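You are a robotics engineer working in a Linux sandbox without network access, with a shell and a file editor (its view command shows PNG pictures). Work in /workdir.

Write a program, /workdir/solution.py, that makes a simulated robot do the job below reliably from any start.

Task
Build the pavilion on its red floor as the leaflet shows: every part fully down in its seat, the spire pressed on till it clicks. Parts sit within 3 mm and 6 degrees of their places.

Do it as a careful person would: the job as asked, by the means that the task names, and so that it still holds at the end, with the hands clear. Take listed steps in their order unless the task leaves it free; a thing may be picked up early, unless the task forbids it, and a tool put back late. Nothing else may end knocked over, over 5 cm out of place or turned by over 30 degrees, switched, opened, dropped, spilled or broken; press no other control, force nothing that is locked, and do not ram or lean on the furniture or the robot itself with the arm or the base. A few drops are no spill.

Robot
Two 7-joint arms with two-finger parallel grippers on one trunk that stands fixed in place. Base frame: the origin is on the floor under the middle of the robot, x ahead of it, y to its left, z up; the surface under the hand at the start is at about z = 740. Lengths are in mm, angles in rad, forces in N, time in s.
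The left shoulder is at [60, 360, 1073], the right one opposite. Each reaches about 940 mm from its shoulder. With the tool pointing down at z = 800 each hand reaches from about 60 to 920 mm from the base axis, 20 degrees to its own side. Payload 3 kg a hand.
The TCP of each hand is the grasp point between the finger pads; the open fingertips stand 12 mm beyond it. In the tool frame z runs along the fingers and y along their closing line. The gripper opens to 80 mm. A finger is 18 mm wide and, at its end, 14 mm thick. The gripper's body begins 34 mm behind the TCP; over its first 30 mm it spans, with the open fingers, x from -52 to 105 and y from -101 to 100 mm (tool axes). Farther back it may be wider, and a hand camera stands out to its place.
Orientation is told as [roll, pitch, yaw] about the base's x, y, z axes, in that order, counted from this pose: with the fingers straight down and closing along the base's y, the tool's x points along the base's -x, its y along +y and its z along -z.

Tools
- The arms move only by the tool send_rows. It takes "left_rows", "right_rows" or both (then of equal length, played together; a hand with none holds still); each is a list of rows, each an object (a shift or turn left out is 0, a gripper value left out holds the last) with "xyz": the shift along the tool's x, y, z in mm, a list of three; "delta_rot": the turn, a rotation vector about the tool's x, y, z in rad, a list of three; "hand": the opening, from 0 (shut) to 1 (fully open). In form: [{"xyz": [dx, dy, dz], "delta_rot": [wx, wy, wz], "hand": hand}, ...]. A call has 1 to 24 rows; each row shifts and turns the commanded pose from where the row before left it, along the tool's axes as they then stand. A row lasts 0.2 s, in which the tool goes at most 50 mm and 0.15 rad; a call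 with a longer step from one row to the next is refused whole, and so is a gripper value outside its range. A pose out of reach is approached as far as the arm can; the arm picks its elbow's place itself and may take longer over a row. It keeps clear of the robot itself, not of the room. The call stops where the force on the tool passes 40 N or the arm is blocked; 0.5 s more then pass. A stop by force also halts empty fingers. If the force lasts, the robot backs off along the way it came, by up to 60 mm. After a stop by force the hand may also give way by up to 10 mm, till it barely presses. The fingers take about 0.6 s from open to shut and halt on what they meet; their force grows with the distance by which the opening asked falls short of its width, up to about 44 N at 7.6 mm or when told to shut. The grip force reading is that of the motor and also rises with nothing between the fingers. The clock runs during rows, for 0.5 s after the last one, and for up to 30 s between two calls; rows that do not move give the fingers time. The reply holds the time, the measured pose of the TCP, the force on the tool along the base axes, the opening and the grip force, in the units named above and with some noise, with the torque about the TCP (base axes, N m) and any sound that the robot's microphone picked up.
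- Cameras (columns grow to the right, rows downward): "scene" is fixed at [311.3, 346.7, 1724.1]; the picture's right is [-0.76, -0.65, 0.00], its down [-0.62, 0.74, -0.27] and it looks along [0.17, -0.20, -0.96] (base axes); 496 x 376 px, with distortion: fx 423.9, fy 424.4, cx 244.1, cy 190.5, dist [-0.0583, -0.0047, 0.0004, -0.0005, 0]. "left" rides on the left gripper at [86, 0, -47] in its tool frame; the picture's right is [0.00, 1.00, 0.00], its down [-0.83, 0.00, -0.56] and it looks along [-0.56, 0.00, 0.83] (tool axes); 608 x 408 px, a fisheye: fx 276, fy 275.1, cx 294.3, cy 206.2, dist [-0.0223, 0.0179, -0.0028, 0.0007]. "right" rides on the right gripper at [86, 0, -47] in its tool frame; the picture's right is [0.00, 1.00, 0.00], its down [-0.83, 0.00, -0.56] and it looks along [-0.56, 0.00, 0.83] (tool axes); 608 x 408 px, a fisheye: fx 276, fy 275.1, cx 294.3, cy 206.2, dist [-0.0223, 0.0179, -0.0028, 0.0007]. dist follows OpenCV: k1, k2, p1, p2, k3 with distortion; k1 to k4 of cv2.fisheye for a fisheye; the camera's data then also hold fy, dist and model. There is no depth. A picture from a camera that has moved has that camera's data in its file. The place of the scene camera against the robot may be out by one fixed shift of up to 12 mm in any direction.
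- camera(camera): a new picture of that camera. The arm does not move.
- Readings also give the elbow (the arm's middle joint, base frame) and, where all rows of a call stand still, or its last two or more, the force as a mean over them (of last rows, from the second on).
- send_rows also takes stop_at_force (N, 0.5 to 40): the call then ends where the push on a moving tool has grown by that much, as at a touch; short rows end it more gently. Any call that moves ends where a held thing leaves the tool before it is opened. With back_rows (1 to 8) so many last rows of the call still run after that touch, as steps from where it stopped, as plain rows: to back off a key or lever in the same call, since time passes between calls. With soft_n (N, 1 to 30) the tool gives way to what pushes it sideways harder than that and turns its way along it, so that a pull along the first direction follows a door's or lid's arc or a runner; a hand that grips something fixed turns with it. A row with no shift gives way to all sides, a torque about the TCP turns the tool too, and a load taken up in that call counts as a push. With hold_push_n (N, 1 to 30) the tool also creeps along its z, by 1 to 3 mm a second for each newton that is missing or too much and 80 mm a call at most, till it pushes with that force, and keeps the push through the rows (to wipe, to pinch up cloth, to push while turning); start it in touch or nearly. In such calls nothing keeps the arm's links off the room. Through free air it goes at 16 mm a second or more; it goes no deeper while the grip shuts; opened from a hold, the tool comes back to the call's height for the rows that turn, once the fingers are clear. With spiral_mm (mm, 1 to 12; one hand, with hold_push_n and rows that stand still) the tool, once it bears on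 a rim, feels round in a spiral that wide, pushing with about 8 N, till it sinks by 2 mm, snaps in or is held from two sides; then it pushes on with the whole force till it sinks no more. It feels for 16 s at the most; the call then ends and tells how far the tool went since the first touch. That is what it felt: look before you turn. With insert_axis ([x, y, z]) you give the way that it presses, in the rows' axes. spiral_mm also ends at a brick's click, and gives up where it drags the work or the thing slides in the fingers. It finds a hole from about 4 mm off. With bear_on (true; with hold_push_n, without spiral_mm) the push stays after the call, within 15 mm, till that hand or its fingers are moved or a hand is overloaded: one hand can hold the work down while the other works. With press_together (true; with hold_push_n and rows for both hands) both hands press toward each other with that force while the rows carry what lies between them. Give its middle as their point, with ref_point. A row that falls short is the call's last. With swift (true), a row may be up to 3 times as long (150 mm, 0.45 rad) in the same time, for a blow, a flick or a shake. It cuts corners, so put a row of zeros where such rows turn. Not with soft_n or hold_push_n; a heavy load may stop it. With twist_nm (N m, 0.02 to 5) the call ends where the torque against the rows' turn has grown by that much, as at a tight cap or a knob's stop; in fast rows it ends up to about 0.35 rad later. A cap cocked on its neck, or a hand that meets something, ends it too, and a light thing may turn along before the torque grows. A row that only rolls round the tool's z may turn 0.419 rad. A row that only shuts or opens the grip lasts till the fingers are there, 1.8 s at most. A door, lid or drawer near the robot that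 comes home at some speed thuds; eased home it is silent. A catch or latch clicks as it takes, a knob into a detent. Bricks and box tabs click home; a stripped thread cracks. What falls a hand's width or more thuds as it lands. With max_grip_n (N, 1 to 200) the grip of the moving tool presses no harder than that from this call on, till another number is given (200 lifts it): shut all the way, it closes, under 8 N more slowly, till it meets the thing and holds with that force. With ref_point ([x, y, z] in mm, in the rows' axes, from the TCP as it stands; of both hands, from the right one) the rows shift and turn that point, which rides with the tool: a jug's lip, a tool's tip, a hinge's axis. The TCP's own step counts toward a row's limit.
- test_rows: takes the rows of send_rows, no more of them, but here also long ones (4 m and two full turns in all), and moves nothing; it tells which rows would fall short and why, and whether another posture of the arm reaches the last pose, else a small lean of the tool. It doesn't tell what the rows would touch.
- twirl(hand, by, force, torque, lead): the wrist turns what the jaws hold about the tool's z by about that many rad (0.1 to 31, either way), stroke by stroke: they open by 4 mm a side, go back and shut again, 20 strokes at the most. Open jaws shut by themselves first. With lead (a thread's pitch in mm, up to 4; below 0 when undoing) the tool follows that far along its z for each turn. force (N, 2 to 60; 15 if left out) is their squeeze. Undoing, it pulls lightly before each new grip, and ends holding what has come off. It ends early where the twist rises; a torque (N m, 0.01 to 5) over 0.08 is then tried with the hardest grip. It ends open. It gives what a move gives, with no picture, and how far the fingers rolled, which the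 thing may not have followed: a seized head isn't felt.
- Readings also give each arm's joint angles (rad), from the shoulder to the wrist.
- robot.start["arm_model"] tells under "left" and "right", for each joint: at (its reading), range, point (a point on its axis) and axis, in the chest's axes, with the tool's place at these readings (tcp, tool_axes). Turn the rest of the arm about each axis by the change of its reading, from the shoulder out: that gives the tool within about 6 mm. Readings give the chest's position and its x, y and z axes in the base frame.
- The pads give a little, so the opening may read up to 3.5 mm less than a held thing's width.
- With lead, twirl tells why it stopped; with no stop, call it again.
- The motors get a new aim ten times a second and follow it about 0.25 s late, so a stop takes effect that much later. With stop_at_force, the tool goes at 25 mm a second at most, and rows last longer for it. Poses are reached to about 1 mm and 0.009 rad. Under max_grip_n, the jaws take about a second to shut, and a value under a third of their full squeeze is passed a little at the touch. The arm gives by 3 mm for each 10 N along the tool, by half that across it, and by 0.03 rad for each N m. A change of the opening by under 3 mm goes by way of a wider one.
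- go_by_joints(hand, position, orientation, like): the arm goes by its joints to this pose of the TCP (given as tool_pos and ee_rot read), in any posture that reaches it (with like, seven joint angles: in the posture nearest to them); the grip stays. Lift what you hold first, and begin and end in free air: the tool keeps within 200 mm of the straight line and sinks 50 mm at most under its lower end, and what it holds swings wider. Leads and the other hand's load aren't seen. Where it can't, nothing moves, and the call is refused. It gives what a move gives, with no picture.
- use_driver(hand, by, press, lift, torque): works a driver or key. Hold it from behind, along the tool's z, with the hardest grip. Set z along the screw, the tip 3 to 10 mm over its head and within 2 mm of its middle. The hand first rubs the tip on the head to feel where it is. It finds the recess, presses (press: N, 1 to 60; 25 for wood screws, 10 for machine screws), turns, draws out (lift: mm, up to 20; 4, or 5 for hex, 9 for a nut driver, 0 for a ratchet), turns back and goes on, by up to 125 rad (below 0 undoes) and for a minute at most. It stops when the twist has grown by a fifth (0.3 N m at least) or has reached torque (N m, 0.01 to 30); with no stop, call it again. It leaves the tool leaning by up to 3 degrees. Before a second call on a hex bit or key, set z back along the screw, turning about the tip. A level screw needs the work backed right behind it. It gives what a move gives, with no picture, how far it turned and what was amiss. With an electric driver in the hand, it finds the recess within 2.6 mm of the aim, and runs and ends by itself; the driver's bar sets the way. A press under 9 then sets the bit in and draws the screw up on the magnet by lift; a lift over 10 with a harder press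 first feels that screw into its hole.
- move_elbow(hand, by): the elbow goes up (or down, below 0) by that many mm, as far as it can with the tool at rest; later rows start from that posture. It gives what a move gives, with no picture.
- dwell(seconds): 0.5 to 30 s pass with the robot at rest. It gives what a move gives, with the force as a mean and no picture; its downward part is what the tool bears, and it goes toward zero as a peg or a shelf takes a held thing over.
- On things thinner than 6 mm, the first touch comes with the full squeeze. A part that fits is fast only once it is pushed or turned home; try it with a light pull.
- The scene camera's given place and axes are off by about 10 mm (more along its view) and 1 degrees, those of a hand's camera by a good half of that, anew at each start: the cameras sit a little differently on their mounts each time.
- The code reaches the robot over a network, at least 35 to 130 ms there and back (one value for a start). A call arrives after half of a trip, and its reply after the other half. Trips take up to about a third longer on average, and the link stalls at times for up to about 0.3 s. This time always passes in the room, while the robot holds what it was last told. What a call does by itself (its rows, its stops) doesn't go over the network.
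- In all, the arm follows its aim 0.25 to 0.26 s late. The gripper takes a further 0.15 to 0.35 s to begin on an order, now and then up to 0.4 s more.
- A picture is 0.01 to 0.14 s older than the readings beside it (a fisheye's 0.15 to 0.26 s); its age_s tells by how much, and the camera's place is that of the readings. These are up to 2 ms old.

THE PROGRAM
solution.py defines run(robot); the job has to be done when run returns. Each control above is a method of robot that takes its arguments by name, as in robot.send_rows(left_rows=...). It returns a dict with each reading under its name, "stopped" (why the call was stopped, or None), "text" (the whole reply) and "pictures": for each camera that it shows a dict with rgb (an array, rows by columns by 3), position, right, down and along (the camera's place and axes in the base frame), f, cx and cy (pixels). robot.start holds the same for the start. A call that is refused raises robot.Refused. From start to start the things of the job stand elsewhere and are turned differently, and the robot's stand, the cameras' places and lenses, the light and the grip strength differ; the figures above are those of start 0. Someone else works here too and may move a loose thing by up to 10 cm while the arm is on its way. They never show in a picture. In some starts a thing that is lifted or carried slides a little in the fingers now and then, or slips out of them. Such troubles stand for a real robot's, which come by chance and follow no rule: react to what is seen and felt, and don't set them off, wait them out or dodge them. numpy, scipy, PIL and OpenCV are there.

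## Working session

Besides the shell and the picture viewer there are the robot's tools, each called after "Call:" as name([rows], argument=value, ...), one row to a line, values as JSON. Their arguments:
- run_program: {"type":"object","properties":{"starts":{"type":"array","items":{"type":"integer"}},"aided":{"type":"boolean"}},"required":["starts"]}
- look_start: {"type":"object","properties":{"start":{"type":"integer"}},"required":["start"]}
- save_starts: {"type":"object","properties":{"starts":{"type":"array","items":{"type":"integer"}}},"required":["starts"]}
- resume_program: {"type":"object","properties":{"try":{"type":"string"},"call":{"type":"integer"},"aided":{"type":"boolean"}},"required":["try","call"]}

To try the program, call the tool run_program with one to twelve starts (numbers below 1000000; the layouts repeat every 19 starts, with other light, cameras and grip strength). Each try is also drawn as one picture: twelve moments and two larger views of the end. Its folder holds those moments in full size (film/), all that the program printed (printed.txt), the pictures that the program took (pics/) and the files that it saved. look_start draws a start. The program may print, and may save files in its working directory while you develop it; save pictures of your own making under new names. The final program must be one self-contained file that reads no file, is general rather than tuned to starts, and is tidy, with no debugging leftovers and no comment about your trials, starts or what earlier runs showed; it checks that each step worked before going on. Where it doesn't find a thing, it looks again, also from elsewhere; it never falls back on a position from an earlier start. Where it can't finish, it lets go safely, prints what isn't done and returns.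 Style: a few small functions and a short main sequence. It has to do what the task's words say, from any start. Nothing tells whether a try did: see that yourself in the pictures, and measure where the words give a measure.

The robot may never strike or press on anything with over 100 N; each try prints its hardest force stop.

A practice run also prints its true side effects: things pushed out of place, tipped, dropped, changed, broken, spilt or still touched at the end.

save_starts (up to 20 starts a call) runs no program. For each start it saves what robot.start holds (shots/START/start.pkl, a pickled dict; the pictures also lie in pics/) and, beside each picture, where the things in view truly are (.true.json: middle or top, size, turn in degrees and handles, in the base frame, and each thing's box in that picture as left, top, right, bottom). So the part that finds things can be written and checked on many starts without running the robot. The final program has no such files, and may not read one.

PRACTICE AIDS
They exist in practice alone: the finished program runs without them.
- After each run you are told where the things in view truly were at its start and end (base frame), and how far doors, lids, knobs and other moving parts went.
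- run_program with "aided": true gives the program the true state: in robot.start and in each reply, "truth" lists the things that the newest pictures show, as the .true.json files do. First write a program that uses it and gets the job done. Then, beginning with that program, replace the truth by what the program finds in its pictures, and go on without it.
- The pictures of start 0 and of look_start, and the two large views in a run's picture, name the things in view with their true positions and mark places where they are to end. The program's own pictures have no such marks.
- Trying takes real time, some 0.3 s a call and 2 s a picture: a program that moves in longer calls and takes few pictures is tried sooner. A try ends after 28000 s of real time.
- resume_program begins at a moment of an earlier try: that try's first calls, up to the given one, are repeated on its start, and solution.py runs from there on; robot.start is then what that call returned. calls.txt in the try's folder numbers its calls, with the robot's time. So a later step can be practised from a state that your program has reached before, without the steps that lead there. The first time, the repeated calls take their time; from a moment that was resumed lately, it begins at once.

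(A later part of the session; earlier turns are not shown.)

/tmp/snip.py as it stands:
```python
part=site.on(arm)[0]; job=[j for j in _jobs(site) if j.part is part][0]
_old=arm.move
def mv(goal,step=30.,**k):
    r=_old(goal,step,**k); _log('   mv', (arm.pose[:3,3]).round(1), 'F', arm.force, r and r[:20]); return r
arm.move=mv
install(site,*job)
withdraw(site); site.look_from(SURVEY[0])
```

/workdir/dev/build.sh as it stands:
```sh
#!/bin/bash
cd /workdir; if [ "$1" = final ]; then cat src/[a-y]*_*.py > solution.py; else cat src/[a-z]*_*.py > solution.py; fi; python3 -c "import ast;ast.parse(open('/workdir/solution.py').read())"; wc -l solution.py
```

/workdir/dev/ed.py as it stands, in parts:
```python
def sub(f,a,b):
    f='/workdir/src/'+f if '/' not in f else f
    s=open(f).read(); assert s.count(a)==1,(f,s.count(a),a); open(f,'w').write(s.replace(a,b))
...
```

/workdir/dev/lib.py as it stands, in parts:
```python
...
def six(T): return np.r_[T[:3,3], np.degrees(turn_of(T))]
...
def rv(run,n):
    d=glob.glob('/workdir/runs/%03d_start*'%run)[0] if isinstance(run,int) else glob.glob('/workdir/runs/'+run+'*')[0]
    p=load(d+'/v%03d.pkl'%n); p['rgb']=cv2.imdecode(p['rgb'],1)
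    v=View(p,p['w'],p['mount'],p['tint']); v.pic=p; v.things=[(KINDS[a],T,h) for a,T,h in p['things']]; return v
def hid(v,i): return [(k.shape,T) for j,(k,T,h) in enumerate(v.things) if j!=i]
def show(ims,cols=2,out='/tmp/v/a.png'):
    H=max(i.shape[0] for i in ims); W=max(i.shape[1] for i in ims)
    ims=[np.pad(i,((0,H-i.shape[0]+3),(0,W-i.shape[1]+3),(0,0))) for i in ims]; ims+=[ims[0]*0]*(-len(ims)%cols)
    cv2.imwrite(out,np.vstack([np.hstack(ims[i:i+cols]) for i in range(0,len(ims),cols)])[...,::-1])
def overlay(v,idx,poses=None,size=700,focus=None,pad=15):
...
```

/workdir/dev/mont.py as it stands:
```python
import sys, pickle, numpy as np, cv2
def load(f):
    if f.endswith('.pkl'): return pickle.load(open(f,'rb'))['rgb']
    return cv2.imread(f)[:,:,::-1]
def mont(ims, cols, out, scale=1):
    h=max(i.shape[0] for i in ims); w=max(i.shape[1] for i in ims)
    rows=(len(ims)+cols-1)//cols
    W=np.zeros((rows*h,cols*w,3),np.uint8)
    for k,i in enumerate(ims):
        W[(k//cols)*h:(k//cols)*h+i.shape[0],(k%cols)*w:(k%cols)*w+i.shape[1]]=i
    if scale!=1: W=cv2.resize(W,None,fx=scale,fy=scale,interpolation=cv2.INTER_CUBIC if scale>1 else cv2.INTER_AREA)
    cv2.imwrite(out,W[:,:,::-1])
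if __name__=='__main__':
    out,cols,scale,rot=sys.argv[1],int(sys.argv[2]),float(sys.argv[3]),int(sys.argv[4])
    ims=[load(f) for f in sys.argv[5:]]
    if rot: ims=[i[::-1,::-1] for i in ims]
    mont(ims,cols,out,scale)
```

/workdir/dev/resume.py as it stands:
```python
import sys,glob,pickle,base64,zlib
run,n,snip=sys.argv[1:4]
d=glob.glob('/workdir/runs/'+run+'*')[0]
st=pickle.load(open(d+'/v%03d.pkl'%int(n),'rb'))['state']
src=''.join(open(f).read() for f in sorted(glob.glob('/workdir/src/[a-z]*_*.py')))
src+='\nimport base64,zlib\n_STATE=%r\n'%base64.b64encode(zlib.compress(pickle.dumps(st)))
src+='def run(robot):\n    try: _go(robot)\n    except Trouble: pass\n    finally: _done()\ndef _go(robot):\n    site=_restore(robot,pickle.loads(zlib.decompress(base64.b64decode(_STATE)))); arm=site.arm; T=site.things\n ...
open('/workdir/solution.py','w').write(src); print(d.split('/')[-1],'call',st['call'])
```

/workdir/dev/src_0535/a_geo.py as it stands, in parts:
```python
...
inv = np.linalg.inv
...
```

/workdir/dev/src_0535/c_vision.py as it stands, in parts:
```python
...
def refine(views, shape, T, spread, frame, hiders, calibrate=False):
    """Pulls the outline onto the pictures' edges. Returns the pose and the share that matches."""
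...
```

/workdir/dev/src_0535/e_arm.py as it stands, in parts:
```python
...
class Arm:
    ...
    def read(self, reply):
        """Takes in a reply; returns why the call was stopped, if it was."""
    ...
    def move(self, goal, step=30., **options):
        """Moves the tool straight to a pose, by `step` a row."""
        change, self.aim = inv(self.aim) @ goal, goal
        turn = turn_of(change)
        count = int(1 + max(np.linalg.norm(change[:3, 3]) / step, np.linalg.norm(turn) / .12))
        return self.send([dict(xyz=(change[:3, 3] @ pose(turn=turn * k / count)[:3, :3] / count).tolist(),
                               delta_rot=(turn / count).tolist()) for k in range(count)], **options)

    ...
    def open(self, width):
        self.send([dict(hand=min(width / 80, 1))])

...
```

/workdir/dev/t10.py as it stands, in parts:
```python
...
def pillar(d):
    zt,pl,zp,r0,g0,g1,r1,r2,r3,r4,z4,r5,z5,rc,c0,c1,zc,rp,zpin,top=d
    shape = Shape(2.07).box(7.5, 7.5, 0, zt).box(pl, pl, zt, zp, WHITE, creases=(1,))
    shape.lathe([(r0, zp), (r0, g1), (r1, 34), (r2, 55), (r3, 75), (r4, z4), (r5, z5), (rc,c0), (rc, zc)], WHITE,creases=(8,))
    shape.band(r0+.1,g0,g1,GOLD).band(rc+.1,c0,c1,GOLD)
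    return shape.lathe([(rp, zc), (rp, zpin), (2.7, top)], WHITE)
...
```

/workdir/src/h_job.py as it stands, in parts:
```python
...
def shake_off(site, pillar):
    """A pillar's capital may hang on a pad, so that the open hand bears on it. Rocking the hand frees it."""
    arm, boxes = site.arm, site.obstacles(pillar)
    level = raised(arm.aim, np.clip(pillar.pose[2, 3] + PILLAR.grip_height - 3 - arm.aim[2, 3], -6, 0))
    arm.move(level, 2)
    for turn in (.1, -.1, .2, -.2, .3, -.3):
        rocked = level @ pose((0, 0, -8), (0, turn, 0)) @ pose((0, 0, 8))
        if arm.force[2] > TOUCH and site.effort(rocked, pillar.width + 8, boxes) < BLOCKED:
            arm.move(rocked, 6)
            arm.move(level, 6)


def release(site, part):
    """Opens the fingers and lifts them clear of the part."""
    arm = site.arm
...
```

Call:
resume_program(try="036_start129", call=241)

```text
start 129: the program ran to its end; ended at 483 s after 22 calls; force stops 0; side effects: none; picture: runs/044_start129/film.png
truly, at the start (base frame, mm): pavilion floor middle [718.0, 249.0, 754.0], turned -26.0 degrees; foam pillar middle [617.0, 511.0, 811.0], turned -90.0 degrees; foam pillar middle [617.0, 439.0, 811.0], turned -90.0 degrees; foam pillar middle [727.0, 512.0, 811.0], turned -90.0 degrees; foam pillar middle [727.0, 440.0, 811.0], turned -90.0 degrees; foam railing middle [532.0, 510.0, 776.0], turned -90.0 degrees; foam railing middle [532.0, 438.0, 776.0], turned -90.0 degrees; flower urn middle [540.0, 227.0, 776.0], turned 11.0 degrees; pavilion roof middle [672.0, -34.0, 763.0], turned 30.0 degrees; onion dome middle [547.0, 141.0, 770.0], turned -99.0 degrees; spire middle [469.0, 246.0, 758.0], turned -91.0 degrees; drying block middle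 [617.0, 475.0, 751.0], turned -90.0 degrees; foam ladybird middle [557.0, -235.0, 749.0], turned -90.0 degrees; large petal ring middle [702.0, -240.0, 745.0], turned -82.0 degrees; leaf pair middle [472.0, -250.0, 746.0], turned -96.0 degrees; seed disc middle [557.0, -325.0, 746.0], turned -90.0 degrees
truly, at the end (base frame, mm): pavilion floor middle [718.0, 248.0, 754.0], turned -25.0 degrees; foam pillar middle [787.0, 272.0, 816.0], turned 65.0 degrees; foam pillar middle [649.0, 223.0, 816.0], turned -115.0 degrees; foam pillar middle [693.0, 317.0, 816.0], turned 155.0 degrees; foam pillar middle [742.0, 178.0, 816.0], turned -115.0 degrees; foam railing middle [671.0, 270.0, 781.0], turned -26.0 degrees; foam railing middle [764.0, 226.0, 781.0], turned -26.0 degrees; flower urn middle [718.0, 248.0, 789.0], turned 15.0 degrees; pavilion roof middle [672.0, -34.0, 763.0], turned 30.0 degrees; onion dome middle [547.0, 141.0, 770.0], turned -99.0 degrees; spire middle [469.0, 246.0, 758.0], turned -91.0 degrees; drying block middle [616.0, 453.0, 751.0], turned -86.0 degrees; clock stalk middle [555.0, -450.0, 787.0], turned -90.0 degrees
END 482.5 263
```

```bash
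cd /workdir && sed -n '17,40p' runs/044_start129/log.txt; python3 dev/resume.py 036_start137 60 /tmp/snip.py; python3 dev/resume.py 036_start137 61 /tmp/snip.py; grep -n "v5[5-9] \|v6[0-2] " runs/036_start137/log.txt | head -20
```

```text
 464    mv [695.3 320.7 865.9] F [0.2 0.2 0.5] None
 467   REPLY the force on the tool changed by a [] F [-1.1 -0.3  0.3] w 17.9
 467    mv [695.3 319.5 854.5] F [-1.1 -0.3  0.3] stopped in row 11 (l
 467   misfit 1.14 0.2 0.003 [-1.  -0.5]
 470    mv [696.3 319.2 854. ] F [ 0.2 -0.5 10.1] None
 471    mv [694.1 322.  847.6] F [ 0.3 -0.4  0.1] None
 472    mv [693.9 320.5 848.1] F [ 0.  -0.3 -1. ] None
 473    mv [695.5 320.  917.7] F [-0.6 -0.3 -0.8] None
 473   v4 spot floor 0.85 d [-0.8 -3.1  0.   0.   0.   1.1] [717.9 247.8 740. ]
 473   v4 spot pillar 0.81 d [-0.4  0.   0.   0.   0.   0.1] [692.7 317.1 753. ]
 479    mv [ 695.5  319.4 1001.2] F [-0.4  0.2  0. ] None
 482   swing [ 480.  300. 1080.] err 0.6
036_start137 call 178
036_start137 call 182
142: 303   v55 spot pillar 0.91 d [-0.   0.1  0.   0.   0.  -0.2] [813.9 390.3 748. ]
144: 307   v56 spot pillar 0.91 d [ 0.1 -0.4  0.   0.   0.   0.4] [814.  389.9 748. ]
145: 310   v57 held pillar SLID [1.3 2.3 2.4] [-0.9  0.3 -0. ]
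149: 317   v58 held pillar
150: 317   v58 spot floor 0.91 d [ 0.1 -0.4  0.   0.   0.  -0. ] [705.4 194.6 740. ]
152: 320   v59 held pillar
153: 320   v59 spot floor 0.88 d [0.  0.3 0.  0.  0.  0. ] [705.4 194.9 740. ]
155: 323   v60 held pillar
156: 323   v60 spot floor 0.76 d [-0.  -0.6  0.   0.   0.   0.3] [705.4 194.3 740. ]
159: 327   v61 held pillar
160: 327   v61 spot floor 0.72 d [-0.3  0.4  0.   0.   0.  -0.3] [705.1 194.7 740. ]
165: 336   v62 spot floor 0.78 d [-3.7  1.7  0.   0.   0.  -1.8] [701.4 196.3 740. ]
166: 336   v62 spot pillar 0.16 d [3.  4.5 0.  0.  0.  2.2] [666.5 138.5 753. ]
```

Call:
resume_program(try="036_start137", call=182)

```text
start 137: the program ran to its end; ended at 348 s after 16 calls; force stops 0; side effects: none; picture: runs/045_start137/film.png
truly, at the start (base frame, mm): pavilion floor middle [705.0, 204.0, 754.0], turned -80.0 degrees; foam pillar middle [696.0, 448.0, 811.0], turned -83.0 degrees; foam pillar middle [705.0, 377.0, 811.0], turned -83.0 degrees; foam pillar middle [806.0, 462.0, 811.0], turned -83.0 degrees; foam pillar middle [814.0, 390.0, 811.0], turned -83.0 degrees; foam railing middle [612.0, 438.0, 776.0], turned -83.0 degrees; foam railing middle [621.0, 367.0, 776.0], turned -83.0 degrees; flower urn middle [569.0, 141.0, 776.0], turned 104.0 degrees; pavilion roof middle [773.0, -32.0, 763.0], turned 49.0 degrees; onion dome middle [595.0, -197.0, 770.0], turned 177.0 degrees; spire middle [632.0, -16.0, 758.0], turned 140.0 degrees; foam ladybird middle [607.0, -285.0, 749.0], turned -90.0 degrees; leaf pair middle [522.0, -300.0, 746.0], turned -96.0 degrees; drying block middle [701.0, 413.0, 751.0], turned -83.0 degrees; large petal ring middle [752.0, -290.0, 745.0], turned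 -82.0 degrees; seed disc middle [607.0, -375.0, 746.0], turned -90.0 degrees
truly, at the end (base frame, mm): pavilion floor middle [702.0, 196.0, 754.0], turned -81.0 degrees; foam pillar middle [696.0, 448.0, 811.0], turned -83.0 degrees; foam pillar middle [642.0, 239.0, 816.0], turned -81.0 degrees; foam pillar middle [806.0, 462.0, 811.0], turned -83.0 degrees; foam pillar middle [662.0, 50.0, 752.0], turned -94.0 degrees; foam railing middle [694.0, 247.0, 781.0], turned -81.0 degrees; foam railing middle [711.0, 145.0, 781.0], turned -81.0 degrees; flower urn middle [702.0, 195.0, 789.0], turned 98.0 degrees; pavilion roof middle [773.0, -32.0, 763.0], turned 49.0 degrees; onion dome middle [595.0, -197.0, 770.0], turned 177.0 degrees; spire middle [632.0, -16.0, 758.0], turned 140.0 degrees; drying block middle [701.0, 413.0, 751.0], turned -83.0 degrees; leaflet middle [1006.0, 77.0, 873.0], turned -90.0 degrees
END 347.6 198
```

```bash
cd /workdir && cat runs/045_start137/log.txt
```

```text
 329   swing [663.2 133.  918.9] err 0.5
 329   v1 held pillar
 329   v1 spot floor 0.86 d [-0.4  0.4  0.   0.   0.  -0.3] [705.  194.7 740. ]
 329   misfit 0.56 35.4 0.004 [-0.3  0.5]
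 333    mv [662.8 133.5 884.5] F [0.4 0.2 0.4] None
 333   v2 held pillar
 333   v2 spot floor 0.88 d [ 0.1 -0.2  0.   0.   0.   0.1] [705.2 194.5 740. ]
 333   misfit 0.17 11.8 0.002 [ 0.2 -0.1]
 336    mv [662.7 133.3 873. ] F [-0.6 -0.2  0.1] None
 336   v3 held pillar
 336   v3 spot floor 0.76 d [-0.2  0.1  0.   0.   0.  -0. ] [705.  194.6 740. ]
 336   misfit 0.25 0.9 0.003 [ 0.2 -0.1]
 338    mv [662.7 133.4 871.9] F [-0.8  0.   0.7] None
 339   PROBE F [-0.2  0.1  0.2] [0.4 0.3 0.1]
 339    mv [662.8 133.5 866.3] F [-0.2  0.1  0.2] None
 342   REPLY the force on the tool changed by a [] F [ 0.1 -0.3  0. ] w 17.1
 342    mv [662.7 133.3 854.5] F [ 0.1 -0.3  0. ] stopped in row 11 (l
 342   misfit 0.38 0.6 0.002 [0.2 0.3]
 344    mv [663.6 133.  854.2] F [0.4 0.4 9.9] None
 345    mv [662.9 133.4 848.7] F [-0.4  0.1  0.2] None
 346    mv [662.4 133.4 848.8] F [ 1.1 -0.2 -0.3] None
 348    mv [662.8 133.7 919.1] F [-0.3  0.2  0. ] None
 348   v4 spot floor 0.81 d [-2.8  1.3  0.   0.   0.  -1.5] [702.1 195.9 740. ]
 348   v4 spot pillar 0.16 d [-0.1 -0.6  0.   0.   0.   0. ] [659.  135.7 753. ]
 348 TROUBLE the pillar does not sit right
```

View /workdir/runs/045_start137/film.png

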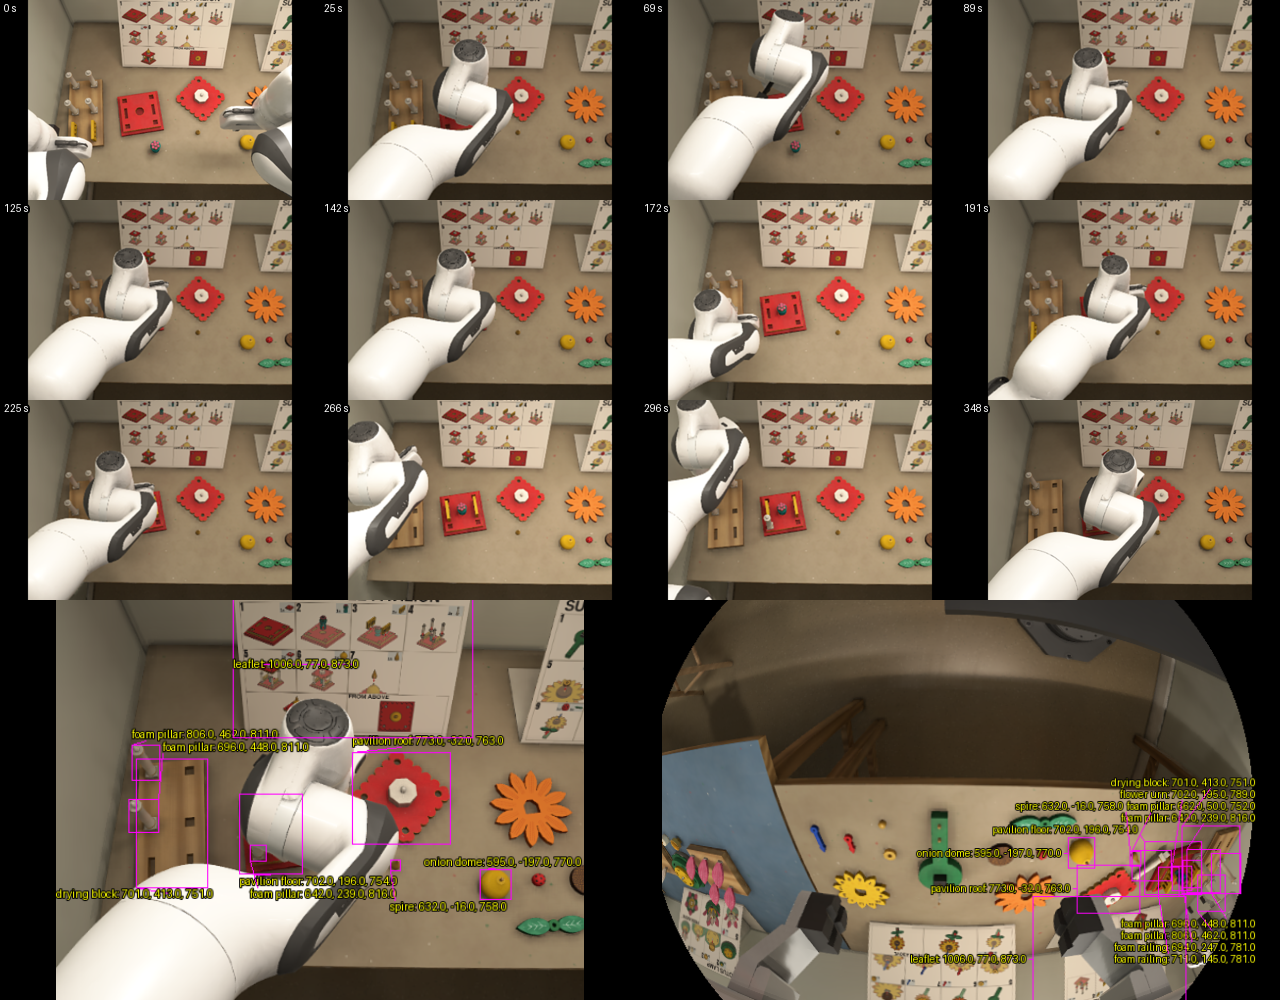

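```bash
cd /workdir && ls runs/045_start137/ runs/045_start137/pics | head -30; cat dev/lib.py | head -60
```

```text
runs/045_start137/:
calls.txt
film
film.png
log.txt
pics
printed.txt
q.pkl
solution.py
v001.pkl
v002.pkl
v003.pkl
v004.pkl

runs/045_start137/pics:
210_left.json
210_left.png
213_left.json
213_left.png
216_left.json
216_left.png
218_left.json
218_left.png
227_left.json
227_left.png
import glob, pickle, time, sys, os
exec(''.join(open(f).read() for f in sorted(glob.glob('/workdir/src/[a-y]*_*.py'))))
sys.path.insert(0,'/workdir/dev')
from mont import mont
np.set_printoptions(precision=2, suppress=True, linewidth=190)
def load(f): return pickle.load(open(f,'rb'))
def calpose(c): return pose(c[:3], np.radians(c[3:]))
CAL0 = calpose([3.905,3.785,14.582,0.071,0.589,0.084]); CAL0R = calpose([0.395,-2.135,10.495,0.27,0.709,-0.379])
def view(f, mount=np.eye(4), tint=(1,1,1)):
    p=load(f); v=View(p,p['w'],mount,tint); v.pic=p; return v
def six(T): return np.r_[T[:3,3], np.degrees(turn_of(T))]
def draw(v, items, s=3, crop=True, size=None, hiders=()):
    im=v.pic['rgb'] if hasattr(v,'pic') else (v.rgb.clip(0,1)*255).astype(np.uint8)
    P=[v.project(carry(T,outline(v,sh,T,hiders)[0])) for sh,T in items]
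    A=np.vstack(P)
    H,W=im.shape[:2]
    if crop and len(A): lo=np.maximum(A.min(0)-15,0).astype(int); hi=np.minimum(A.max(0)+15,[W,H]).astype(int)
    else: lo=np.zeros(2,int); hi=np.array([W,H])
    if size: s=size/(hi-lo).max()
    im=cv2.resize(im[lo[1]:hi[1],lo[0]:hi[0]],None,fx=s,fy=s,interpolation=cv2.INTER_CUBIC)
    for k,p in enumerate(P):
        for u in (p-lo+.5)*s-.5: cv2.circle(im,tuple(np.round(u).astype(int)),1,[(0,255,0),(0,255,255),(255,0,255),(60,60,255)][k%4],-1)
    return np.ascontiguousarray(im[::-1,::-1])
KINDS={k.name:k for k in (FLOOR,BLOCK,URN,RAILING,PILLAR,ROOF,DOME,SPIRE)}
def rv(run,n):
    d=glob.glob('/workdir/runs/%03d_start*'%run)[0] if isinstance(run,int) else glob.glob('/workdir/runs/'+run+'*')[0]
    p=load(d+'/v%03d.pkl'%n); p['rgb']=cv2.imdecode(p['rgb'],1)
    v=View(p,p['w'],p['mount'],p['tint']); v.pic=p; v.things=[(KINDS[a],T,h) for a,T,h in p['things']]; return v
def hid(v,i): return [(k.shape,T) for j,(k,T,h) in enumerate(v.things) if j!=i]
def show(ims,cols=2,out='/tmp/v/a.png'):
    H=max(i.shape[0] for i in ims); W=max(i.shape[1] for i in ims)
    ims=[np.pad(i,((0,H-i.shape[0]+3),(0,W-i.shape[1]+3),(0,0))) for i in ims]; ims+=[ims[0]*0]*(-len(ims)%cols)
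    cv2.imwrite(out,np.vstack([np.hstack(ims[i:i+cols]) for i in range(0,len(ims),cols)])[...,::-1])
def overlay(v,idx,poses=None,size=700,focus=None,pad=15):
    im=v.pic['rgb']; poses=poses or {}
    P=[v.project(carry(poses.get(i,v.things[i][1]),outline(v,v.things[i][0].shape,poses.get(i,v.things[i][1]),hid(v,i))[0])) for i in idx]
    A=np.vstack(P if focus is None else [P[focus]]); H,W=im.shape[:2]
    if len(A)==0: A=np.array([[0,0],[W,H]])
    lo=np.maximum(A.min(0)-pad,0).astype(int); hi=np.minimum(A.max(0)+pad,[W,H]).astype(int); s=size/(hi-lo).max()
    im=cv2.resize(im[lo[1]:hi[1],lo[0]:hi[0]],None,fx=s,fy=s,interpolation=cv2.INTER_CUBIC)
    for k,p in enumerate(P):
        for u in (p-lo+.5)*s-.5: cv2.circle(im,tuple(np.round(u).astype(int)),1,[(0,255,0),(0,255,255),(255,0,255),(60,60,255)][k%4],-1)
    return np.ascontiguousarray(im[::-1,::-1])
class FakeRobot: pass
def world(k):
    W=load(f'/workdir/data/world{k}.pkl'); r=FakeRobot(); r.start=load(f'/workdir/shots/{k}/start.pkl'); s=Site(r)
    s.table,s.fixed=W['table'],[Box(*b) for b in W['fixed']]
    for t in s.things[:6]: t.place=W[t.kind.name]
    return s
def plan(s,size=1.):
    im=np.full((int(520*size),int(800*size),3),255,np.uint8)
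    def px(p): return (int((680-p[1])*size*.8),int((1000-p[0])*size*.8))
    def poly(P,c,t=1): cv2.polylines(im,[cv2.convexHull(np.array([px(p) for p in P]))],True,c,t)
    for T,h,_ in s.fixed[1:]:
        P=carry(T,np.array(list(product(*[(-a,a) for a in h])))); poly(P,(150,150,150))
    for t in s.things:
        for T,h,_ in t.boxes[:1]: poly(carry(T,np.array(list(product(*[(-a,a) for a in h])))),dict(floor=(220,0,0),roof=(220,0,220),dome=(200,200,0),railing=(200,200,0),urn=(0,160,160),spire=(120,60,0)).get(t.kind.name,(0,0,0)),2)
    return im,poly
def resid(v,i,T,size=480,pad=25):
    k=v.things[i][0]; pts,nrm,col,sz=outline(v,k.shape,T,hid(v,i)); px=v.project(carry(T,pts)); off,st=nearest_edges(v,px,nrm,col,4)
```

```bash
cd /workdir && python3 - <<'E'
exec(open('dev/lib.py').read())
ims=[]
for r,n in ((45,3),(45,4),(44,3),(44,4)):
    v=rv(r,n); im=v.pic['rgb'][::-1,::-1]
    ims.append(cv2.resize(im[0:300,170:470],None,fx=2,fy=2,interpolation=cv2.INTER_CUBIC))
show(ims,2)
E
```

```text
(no output)
```

View /tmp/v/a.png

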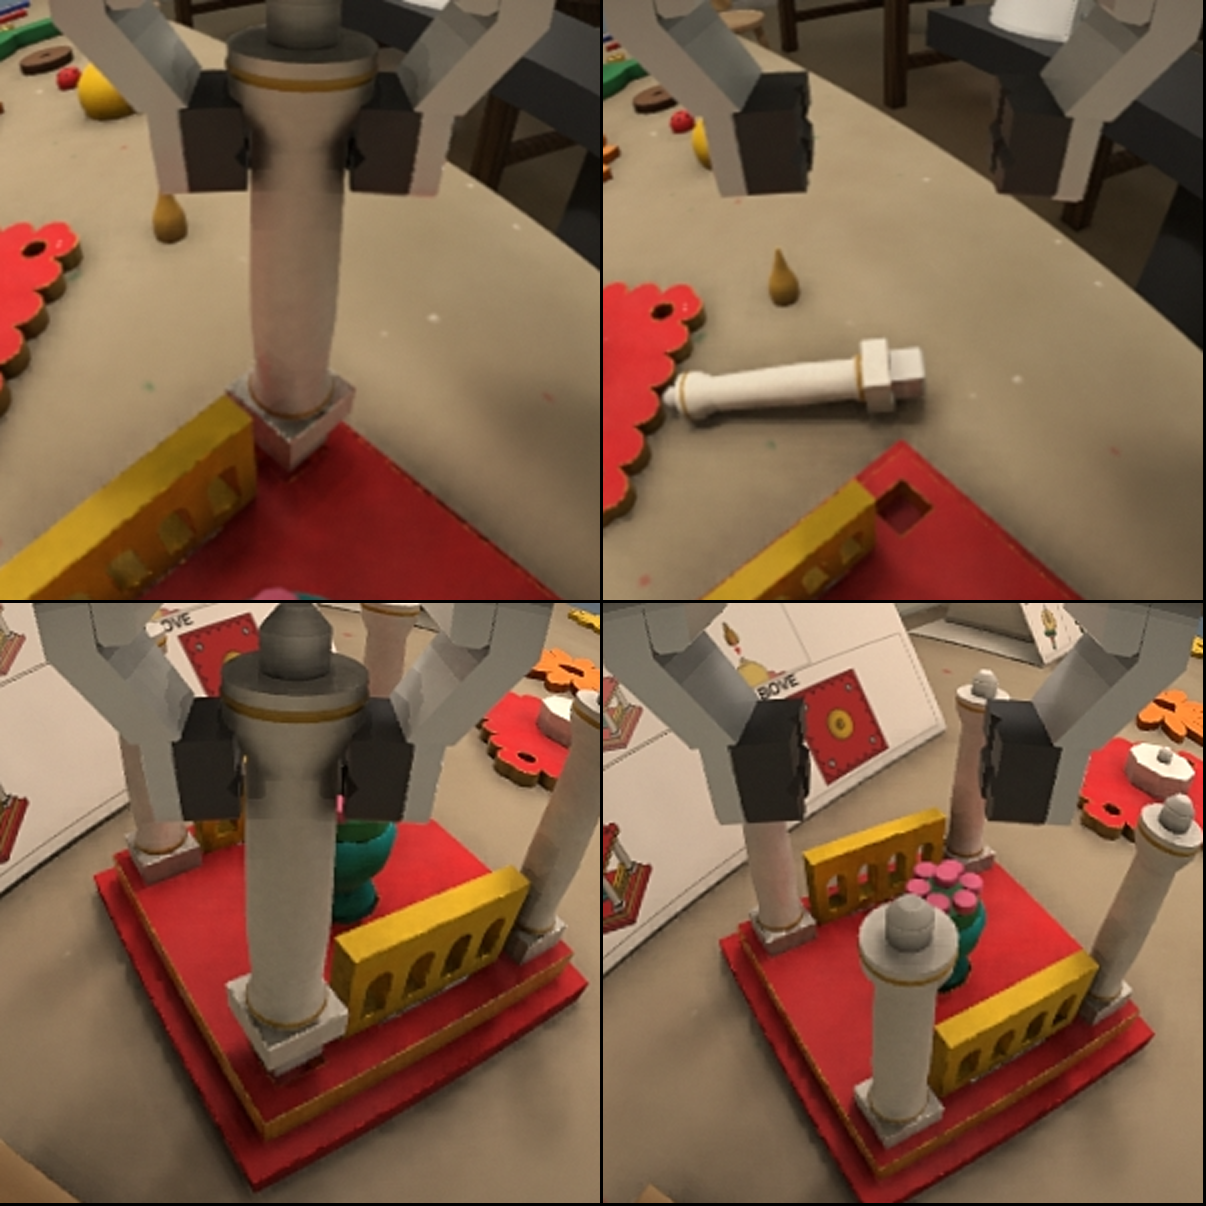

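```bash
cd /workdir && python3 - <<'E'
exec(open('dev/ed.py').read())
sub('h_job.py','''            arm.move(level, 6)


def release''','''            arm.move(level, 6)
    arm.open(pillar.width + 24)


def release''')
E
python3 dev/resume.py 036_start137 61 /tmp/snip.py
```

```text
036_start137 call 182
```

Call:
resume_program(try="036_start137", call=182)

```text
start 137: the program ran to its end; ended at 349 s after 17 calls; force stops 0; side effects: none; picture: runs/046_start137/film.png
truly, at the start (base frame, mm): pavilion floor middle [705.0, 204.0, 754.0], turned -80.0 degrees; foam pillar middle [696.0, 448.0, 811.0], turned -83.0 degrees; foam pillar middle [705.0, 377.0, 811.0], turned -83.0 degrees; foam pillar middle [806.0, 462.0, 811.0], turned -83.0 degrees; foam pillar middle [814.0, 390.0, 811.0], turned -83.0 degrees; foam railing middle [612.0, 438.0, 776.0], turned -83.0 degrees; foam railing middle [621.0, 367.0, 776.0], turned -83.0 degrees; flower urn middle [569.0, 141.0, 776.0], turned 104.0 degrees; pavilion roof middle [773.0, -32.0, 763.0], turned 49.0 degrees; onion dome middle [595.0, -197.0, 770.0], turned 177.0 degrees; spire middle [632.0, -16.0, 758.0], turned 140.0 degrees; foam ladybird middle [607.0, -285.0, 749.0], turned -90.0 degrees; leaf pair middle [522.0, -300.0, 746.0], turned -96.0 degrees; drying block middle [701.0, 413.0, 751.0], turned -83.0 degrees; large petal ring middle [752.0, -290.0, 745.0], turned -82.0 degrees; seed disc middle [607.0, -375.0, 746.0], turned -90.0 degrees
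truly, at the end (base frame, mm): pavilion floor middle [702.0, 196.0, 754.0], turned -81.0 degrees; foam pillar middle [696.0, 448.0, 811.0], turned -83.0 degrees; foam pillar middle [642.0, 239.0, 816.0], turned -81.0 degrees; foam pillar middle [806.0, 462.0, 811.0], turned -83.0 degrees; foam pillar middle [659.0, 137.0, 816.0], turned -79.0 degrees; foam railing middle [694.0, 247.0, 781.0], turned -81.0 degrees; foam railing middle [710.0, 145.0, 781.0], turned -81.0 degrees; flower urn middle [702.0, 195.0, 789.0], turned 98.0 degrees; pavilion roof middle [773.0, -32.0, 763.0], turned 49.0 degrees; onion dome middle [595.0, -197.0, 770.0], turned 177.0 degrees; spire middle [632.0, -16.0, 758.0], turned 140.0 degrees; drying block middle [701.0, 413.0, 751.0], turned -83.0 degrees; leaflet middle [1006.0, 77.0, 873.0], turned -90.0 degrees
END 348.9 199
```

```bash
cd /workdir && tail -9 runs/046_start137/log.txt; grep -n "def locate" -A32 src/c_vision.py
```

```text
 342    mv [662.2 133.3 854.4] F [-0.3 -0.4  1. ] stopped in row 11 (l
 342   misfit 0.30 0.5 0.002 [-0.3 -0.1]
 344    mv [663.6 133.1 853.9] F [-0.5 -0.3  9.9] None
 345    mv [662.5 134.6 848.4] F [-0.8 -0.1  0.5] None
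 346    mv [662.2 133.9 849. ] F [-0.5  0.8  0.1] None
 349    mv [662.3 133.6 917.8] F [ 0.   0.4 -0.5] None
 349   v4 spot floor 0.80 d [-3.1  1.5  0.   0.   0.  -1.6] [702.  196.2 740. ]
 349   v4 spot pillar 0.83 d [-4.6  3.   0.   0.   0.   0.7] [658.9 137.  753. ]
 349 TROUBLE the pillar does not sit right
152:def locate(views, shape, T, spread, frame=None, hiders=()):
153-    """The pose of a shape expected near T, and how well it fits (0 to 1).
154-
155-    `spread` bounds its shifts and turns along the axes of `frame`, by default its own.
156-    """
157-    frame = T if frame is None else frame
158-    guesses = T, search(views, shape, T, spread, frame, hiders)[0]
159-    return max((refine(views, shape, guess, spread, frame, hiders) for guess in guesses), key=FIT)
160-
161-
```

```bash
cd /workdir && dev/build.sh && awk '/GRIP railing/{c++} c>=1 && c<=4' runs/036_start134/log.txt | grep -v swing | cut -c1-150 | head -90
```

```text
1638 solution.py
 125 GRIP railing 0.8 at [534.3 410.  748. ] tilt 0 h [ 0.  0. 47.] 10 True yaw,pitch [-7.3 -0.  -0. ]
 135   v22 spot railing 0.93 d [-0.2  0.2  0.   0.   0.  -0.1] [534.1 410.1 748. ]
 138   v23 spot railing 0.87 d [0.1 0.2 0.  0.  0.  0. ] [534.1 410.3 748. ]
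 141   v24 spot railing 0.92 d [-0.6 -0.1  0.   0.   0.   0.2] [533.5 410.3 748. ]
 145   closed 9.5 [ 0.1  1.  -0.2]
 145   v25 spot railing 0.80 d [ 0.5 -0.5  0.   0.   0.   0.4] [534.  409.7 748. ]
 148   v26 held railing
 154   v27 held railing
 154   v27 spot floor 0.89 d [-0.3  0.6  0.   0.   0.   0. ] [656.7 224.  740. ]
 154   misfit 1.11 34.8 0.002 [-1.   0.5]
 157   v28 held railing SLID [ 2.2 -0.3 -1. ] [ 0.   1.2 -0.2]
 157   v28 spot floor 0.85 d [ 0.5 -0.7  0.   0.   0.   0. ] [657.2 223.3 740. ]
 157   misfit 2.88 11.1 0.019 [2.9 0.1]
 159   v29 held railing
 159   v29 spot floor 0.86 d [-0.   0.5  0.   0.   0.  -0. ] [657.1 223.8 740. ]
 159   misfit 0.42 1.0 0.005 [-0.1 -0.4]
 162   REPLY the force on the tool changed by a [] F [-1.3 -0.2  0.4] w 9.5
 162   PROBE F [-1.3 -0.2  0.4] [-0.4 -0.4 -3. ]
 162   v30 held railing
 162   v30 spot floor 0.84 d [ 0.4 -0.5  0.   0.   0.   0. ] [657.5 223.3 740. ]
 162   misfit 1.30 0.2 0.005 [ 1.1 -0.6]
 165   PROBE F [-1.1  0.   6.1] [-0.6  1.2 -3. ]
 166   v31 held railing
 166   v31 spot floor 0.87 d [ 0.2 -0.   0.   0.   0.  -0. ] [657.8 223.3 740. ]
 166   misfit 0.78 -0.7 0.005 [0.5 0.6]
 168   REPLY the force on the tool changed by a [] F [-0.7 -0.2 -0.2] w 9.5
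 168   PROBE F [-0.7 -0.2 -0.2] [-0.9  0.1 -3.2]
 169   v32 held railing
 169   v32 spot floor 0.87 d [0.4 0.3 0.  0.  0.  0. ] [658.2 223.6 740. ]
 169   misfit 0.72 -0.5 0.008 [-0.7 -0.2]
 172   PROBE F [-0.1 -0.5 -0.4] [ 0.2  0.1 -0.2]
 174   REPLY the force on the tool changed by a [] F [ 1.4  0.1 -0.5] w 9.5
 174   misfit 1.29 1.1 0.006 [ 1.2 -0.3]
 177   v33 spot floor 0.84 d [ 1.  -1.3  0.   0.   0.  -0.1] [659.2 222.3 740. ]
 177   v33 spot railing 0.88 d [-1.   0.6  0.   0.   0.  -0.6] [617. 191. 753.]
 177 ROOM []
 177 GRIP railing 1.2 at [543.4 481.4 748. ] tilt 0 h [ 0.  0. 47.] 10 True yaw,pitch [-7.3 -0.  -0. ]
 187   v34 spot railing 0.95 d [-0.2  0.2  0.   0.   0.  -0.1] [543.2 481.6 748. ]
 190   v35 spot railing 0.87 d [ 0.1  0.2  0.   0.   0.  -0.1] [543.3 481.8 748. ]
 193   v36 spot railing 0.91 d [-0.5 -0.   0.   0.   0.   0.2] [542.8 481.7 748. ]
 197   closed 9.5 [0.7 0.6 0.9]
 197   v37 spot railing 0.80 d [-0.2 -0.5  0.   0.   0.   0.8] [542.6 481.2 748. ]
 200   v38 held railing SLID [ 2.2 -0.3 -1.6] [0.  1.5 0.1]
 206   v39 held railing
 206   v39 spot floor 0.87 d [-0.  -0.1  0.   0.   0.   0. ] [659.1 222.1 740. ]
 206   misfit 0.39 35.3 0.002 [0.1 0.4]
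 209   v40 held railing
 209   v40 spot floor 0.86 d [-0.  0.  0.  0.  0. -0.] [659.1 222.2 740. ]
 209   misfit 0.15 11.2 0.002 [ 0.1 -0.1]
 211   v41 held railing
 211   v41 spot floor 0.88 d [ 0.1 -0.1  0.   0.   0.  -0. ] [659.2 222.1 740. ]
 211   misfit 0.12 0.7 0.003 [ 0.1 -0. ]
 214   REPLY the force on the tool changed by a [] F [-0.7 -0.6  1. ] w 9.5
 214   PROBE F [-0.7 -0.6  1. ] [ 0.2  0.2 -3.4]
 215   v42 held railing
 215   v42 spot floor 0.82 d [ 0.2 -0.   0.   0.   0.   0. ] [659.4 222.  740. ]
 215   misfit 0.90 -0.1 0.002 [-0.1 -0.9]
 218   PROBE F [-0.6  0.7  6.5] [ 0.1  1.1 -3.1]
 218   v43 held railing
 218   v43 spot floor 0.86 d [ 0.4  0.   0.   0.   0.  -0.1] [659.8 222.1 740. ]
 218   misfit 0.92 0.2 0.003 [0.4 0.8]
 221   PROBE F [-2.2  1.   6.8] [-0.2  0.2 -3.5]
 222   v44 held railing
 222   v44 spot floor 0.83 d [ 0.6 -0.1  0.   0.   0.  -0. ] [660.4 222.  740. ]
 222   misfit 0.22 -0.3 0.002 [ 0.2 -0.1]
 224   PROBE F [-1.3  0.6  5.3] [-0.6  0.  -3.4]
 225   v45 held railing
 225   v45 spot floor 0.87 d [ 0.5 -0.   0.   0.   0.   0. ] [660.9 221.9 740. ]
 225   misfit 1.69 0.1 0.002 [ 1.1 -1.3]
 228   PROBE F [-1.6  0.2  6.3] [-0.3 -0.1 -3.2]
 228   v46 held railing
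 228   v46 spot floor 0.82 d [ 0.4 -0.2  0.   0.   0.  -0.1] [661.4 221.7 740. ]
 228   misfit 0.72 -0.1 0.003 [0.  0.7]
 231   PROBE F [-0.7  0.3  5. ] [-0.5 -0.3 -3.4]
 232   v47 held railing
 232   v47 spot floor 0.84 d [-0.1 -0.2  0.   0.   0.   0. ] [661.3 221.5 740. ]
 232   misfit 1.19 -0.4 0.002 [-0.6 -1. ]
 234   REPLY the force on the tool changed by a [] F [-0.2 -0.7  0.8] w 9.5
 234   PROBE F [-0.2 -0.7  0.8] [-0.5  0.2 -3.5]
 235   v48 held railing
 235   v48 spot floor 0.87 d [ 0.3  0.1  0.   0.   0.  -0.1] [661.6 221.6 740. ]
 235   misfit 2.07 -0.1 0.003 [-2.1 -0.2]
 238   PROBE F [ 0.   1.  -0.1] [ 1.1 -0.2 -0.5]
 240   REPLY the force on the tool changed by a [] F [0.  0.4 0.3] w 9.5
 240   misfit 3.12 1.9 0.004 [ 3.1 -0.2]
 243   v49 spot floor 0.83 d [-0.1 -0.3  0.   0.   0.   0.1] [661.4 221.3 740. ]
 243   v49 spot railing 0.82 d [-0.5  0.5  0.   0.   0.  -0.3] [702.1 253.6 753. ]
 243 GRIP pillar 0.1 at [727.7 385.3 748. ] tilt 0 h [ 0.  0. 98.] 24 True yaw,pitch [-142.3    0.     0. ]
 254   v50 spot pillar 0.71 d [0.1 0.5 0.  0.  0.  0.1] [727.9 385.8 748. ]
 257   v51 spot pillar 0.75 d [-0.1 -0.2  0.   0.   0.  -0.1] [727.7 385.6 748. ]
```

```bash
cd /workdir && sed -n 1,150p src/c_vision.py
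```

```text
# ---------------------------------------------------------------- vision

FIT = itemgetter(1)  # of a pose with its fit
LENS = pose((85.8, 0, -46.75))
LENS[:3, :3] = unit(np.array([[0, 1, 0], [-.826, 0, -.563], [-.563, 0, .826]])).T
# For each colour, the weights of red, green and blue that set it off from its surroundings.
LIKENESS = np.array([[1, -1, 0], [-.2, 1, -.9], [-1, 1, 0], [-.6, 0, 1], [.8, .2, -1.4], [1, 0, -1], [.5, .5, -1.2]],
                    np.float32)


class View:
    """A picture of the hand camera; `mount` corrects the camera's place on the hand."""

    def __init__(self, picture, opening, mount=np.eye(4), tint=(1, 1, 1)):
        axes = np.array([picture[key] for key in ("right", "down", "along")]).T
        self.given = pose(picture["position"], Rotation.from_matrix(axes).as_rotvec())
        self.tool, self.mount = self.given @ inv(LENS), mount
        self.focal = np.array([picture["f"], picture["fy"]])
        self.centre = np.array([picture["cx"], picture["cy"]])
        self.warp = np.r_[picture["dist"][3::-1], 1]
        self.rgb = picture["rgb"] / (255 * np.float32(tint))
        self.fingers = finger_shape(opening)

    @property
    def camera(self):
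        return self.given @ self.mount

    def project(self, points):
        local = carry(inv(self.camera), points)
        across = np.hypot(local[..., :1], local[..., 1:2]) + 1e-9
        angle = np.arctan2(across, local[..., 2:])
        radius = np.minimum(angle, 1.5) * np.polyval(self.warp, np.minimum(angle, 1.5) ** 2)
        return self.centre + self.focal * radius * local[..., :2] / across

    def shows(self, points, hiders=()):
        """Which points lie in the picture, hidden by neither the fingers nor the hiders."""
        pixels = self.project(points)
        shown = np.linalg.norm((pixels - self.centre) / self.focal, axis=1) < 1.03
        shown &= ((pixels > 4) & (pixels < np.array(self.rgb.shape[1::-1]) - 5)).all(1)
        for shape, T in [(self.fingers, self.tool), *hiders]:
            back = inv(T)
            shown[shown] = ~shape.hides(carry(back, points[shown]), carry(back, self.camera[:3, 3]), .8)
        return shown


def sample(image, pixels):
    pixels = pixels.astype(np.float32)
    return cv2.remap(image, pixels[..., 0], pixels[..., 1], cv2.INTER_LINEAR, borderMode=cv2.BORDER_REPLICATE)


def outline(view, shape, T, hiders):
    """A shape's visible edge points, with their outward directions in the picture, colours and weights."""
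    points, tangent, face_a, face_b, (sharp, colour, *_) = (
        *np.split(shape.edges[:, :12], 4, 1), shape.edges[:, 12:].T)
    eye = carry(inv(T), view.camera[:3, 3])
    sight = unit(eye - points)
    front_a, front_b = (face_a * sight).sum(1) > .15 * (sharp == 2), (face_b * sight).sum(1) > 0
    keep = np.where(sharp == 2, front_a, (front_a != front_b) | (front_a & (sharp == 1)))
    outward = np.where((front_a & (sharp > 0))[:, None], face_b, unit(face_a + face_b))
    keep[keep] = ~shape.hides(points[keep], eye, -.25)
    keep[keep] = view.shows(carry(T, points[keep]), hiders)
    points = points[keep]
    pixels, ahead, outside = (view.project(carry(T, points + .1 * step))
                              for step in (0, tangent[keep], outward[keep]))
    normal = unit(ahead - pixels)[:, ::-1] * [1, -1]
    normal *= np.sign(((outside - pixels) * normal).sum(1))[:, None]
    length = 10 * np.linalg.norm(ahead - pixels, axis=1)
    return points, normal, colour[keep].astype(int), np.minimum(length / 3, 1)


def nearest_edges(view, pixels, normal, colour, reach):
    """How far along each normal the nearest clear colour edge lies, and how much it counts."""
    steps = np.arange(-reach - 2, reach + 2.01, .5)
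    line = pixels[:, None] + steps[:, None] * normal[:, None]
    beside = normal[:, None, ::-1] * [1, -1]
    profile = sum(sample(view.rgb, line + k * beside) for k in (-1, 0, 1)) / 3
    change = gaussian_filter1d(profile, 1.5, axis=1, order=1)
    slope = np.linalg.norm(change, axis=2) / (np.linalg.norm(profile, axis=2).mean(1, keepdims=True) + .1)
    leaving = (change * LIKENESS[colour][:, None]).sum(2) < 0
    peak = (slope >= np.roll(slope, 1, 1)) & (slope > np.roll(slope, -1, 1)) & (abs(steps) <= reach)
    merit = peak * slope * np.where(leaving, 1, .6 * np.isin(colour, (WHITE, BROWN))[:, None])
    best = (merit * np.exp(-.7 * (steps / reach) ** 2)).argmax(1).clip(1, len(steps) - 2)
    before, top, after = (slope[np.arange(len(best)), best + k] for k in (-1, 0, 1))
    offset = steps[best] + .25 * np.clip((after - before) / (2 * top - before - after + 1e-9), -1, 1)
    return offset, merit.any(1) * np.clip(top / .015 - .3, 0, 1)


def shifted(T, frame, step):
    return frame @ pose(step[:3], step[3:6]) @ inv(frame) @ T


def search(views, shape, T, spread, frame, hiders, stages=((4, 1), (2.5, .4), (1.3, .15))):
    """The pose within `spread` of T at which the shape's outline best bounds its colours, and its score."""
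    random = np.random.default_rng(0)
    for blur, share in stages:
        steps = random.uniform(-1, 1, (1000, 6)) * spread * share
        steps[0] = 0
        turns, score = Rotation.from_rotvec(steps[:, 3:]).as_matrix().swapaxes(1, 2), np.zeros(len(steps))
        for view in views:
            visible = outline(view, shape, T, hiders)
            if len(visible[0]) < 8:
                continue
            points, normal, colour, size = (column[::1 + len(column) * len(views) // 250] for column in visible)
            pixels = view.project(carry(frame, carry(inv(frame) @ T, points) @ turns + steps[:, None, :3]))
            for c in set(colour):
                image = cv2.GaussianBlur(view.rgb @ LIKENESS[c], (0, 0), blur / 2)
                at, out = pixels[:, colour == c], blur * normal[colour == c]
                contrast = np.tanh(8 * (sample(image, at - out) - sample(image, at + out)))
                score += contrast @ size[colour == c] / size.sum()
        T = shifted(T, frame, steps[score.argmax()])
    return T, score.max()


def refine(views, shape, T, spread, frame, hiders, calibrate=False):
    """Pulls the outline onto the pictures' edges. Returns the pose and the share that matches."""
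    scale = np.r_[spread, np.multiply(calibrate, [15, 15, 15, .02, .02, .02])]
    free, mounts = np.flatnonzero(scale), [view.mount for view in views]

    def place(x):
        step = np.zeros(12)
        step[free] = x * scale[free]
        for view, mount in zip(views, mounts):
            view.mount = mount @ pose(step[6:9], step[9:])
        return shifted(T, frame, step)

    def misses(x):
        at = place(x)
        return np.concatenate([((view.project(carry(at, points)) - goal) * normal).sum(1)
                               for view, points, goal, normal, *_ in matches])

    x = np.zeros(len(free))
    for reach in (4, 3, 2, 2):
        matches, at = [], place(x)
        for view in views:
            points, normal, colour, size = outline(view, shape, at, hiders)
            if len(points) >= 8:
                pixels = view.project(carry(at, points))
                offset, strength = nearest_edges(view, pixels, normal, colour, reach)
                matches.append((view, points, pixels + offset[:, None] * normal, normal, strength, size))
        if not matches:
            return at, 0.
        (strength, size), miss = np.hstack([match[4:] for match in matches]), misses(x)
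        slopes = np.array([(misses(x + 1e-4 * e) - miss) / 1e-4 for e in np.eye(len(x))]).T
        for _ in range(5):
            weighted = slopes.T * strength * size / (1 + (miss / (.25 * reach)) ** 2)
            step = -np.linalg.solve(weighted @ slopes + np.eye(len(x)), weighted @ miss + x)
            x, miss = x + step, miss + slopes @ step
    tolerance = .6 + 110 / min(distance(view.camera, T) for view in views)  # pixels
    return place(x), np.average(np.minimum(2 * strength, 1) * (abs(miss) < tolerance), weights=size)
```

```bash
cd /workdir && cat > /tmp/t1.py <<'E'
exec(open('dev/lib.py').read())
ims=[]
for n in (26,28,29,38):
    v=rv('036_start134',n); i=[k for k,t in enumerate(v.things) if t[2]][0]
    k,T,_=v.things[i]
    print(n,six(inv(v.tool)@T), refine([v],k.shape,T,(.12,.5,.12,.004,.001,.01),v.tool,hid(v,i))[1])
    ims.append(overlay(v,[i],size=560,pad=25))
show(ims,4)
E
python3 /tmp/t1.py
```

```text
26 [   0.05    0.52   46.99  126.47 -127.61   -0.24] 0.8262298045121426
28 [   0.35    0.11   46.92  126.53 -127.52   -0.4 ] 0.8276145277461238
29 [   2.     -0.     45.63  125.7  -127.22   -1.6 ] 0.8998457178970609
38 [  -0.42    0.74   46.74  126.56 -127.78    0.52] 0.8151905687639763
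```

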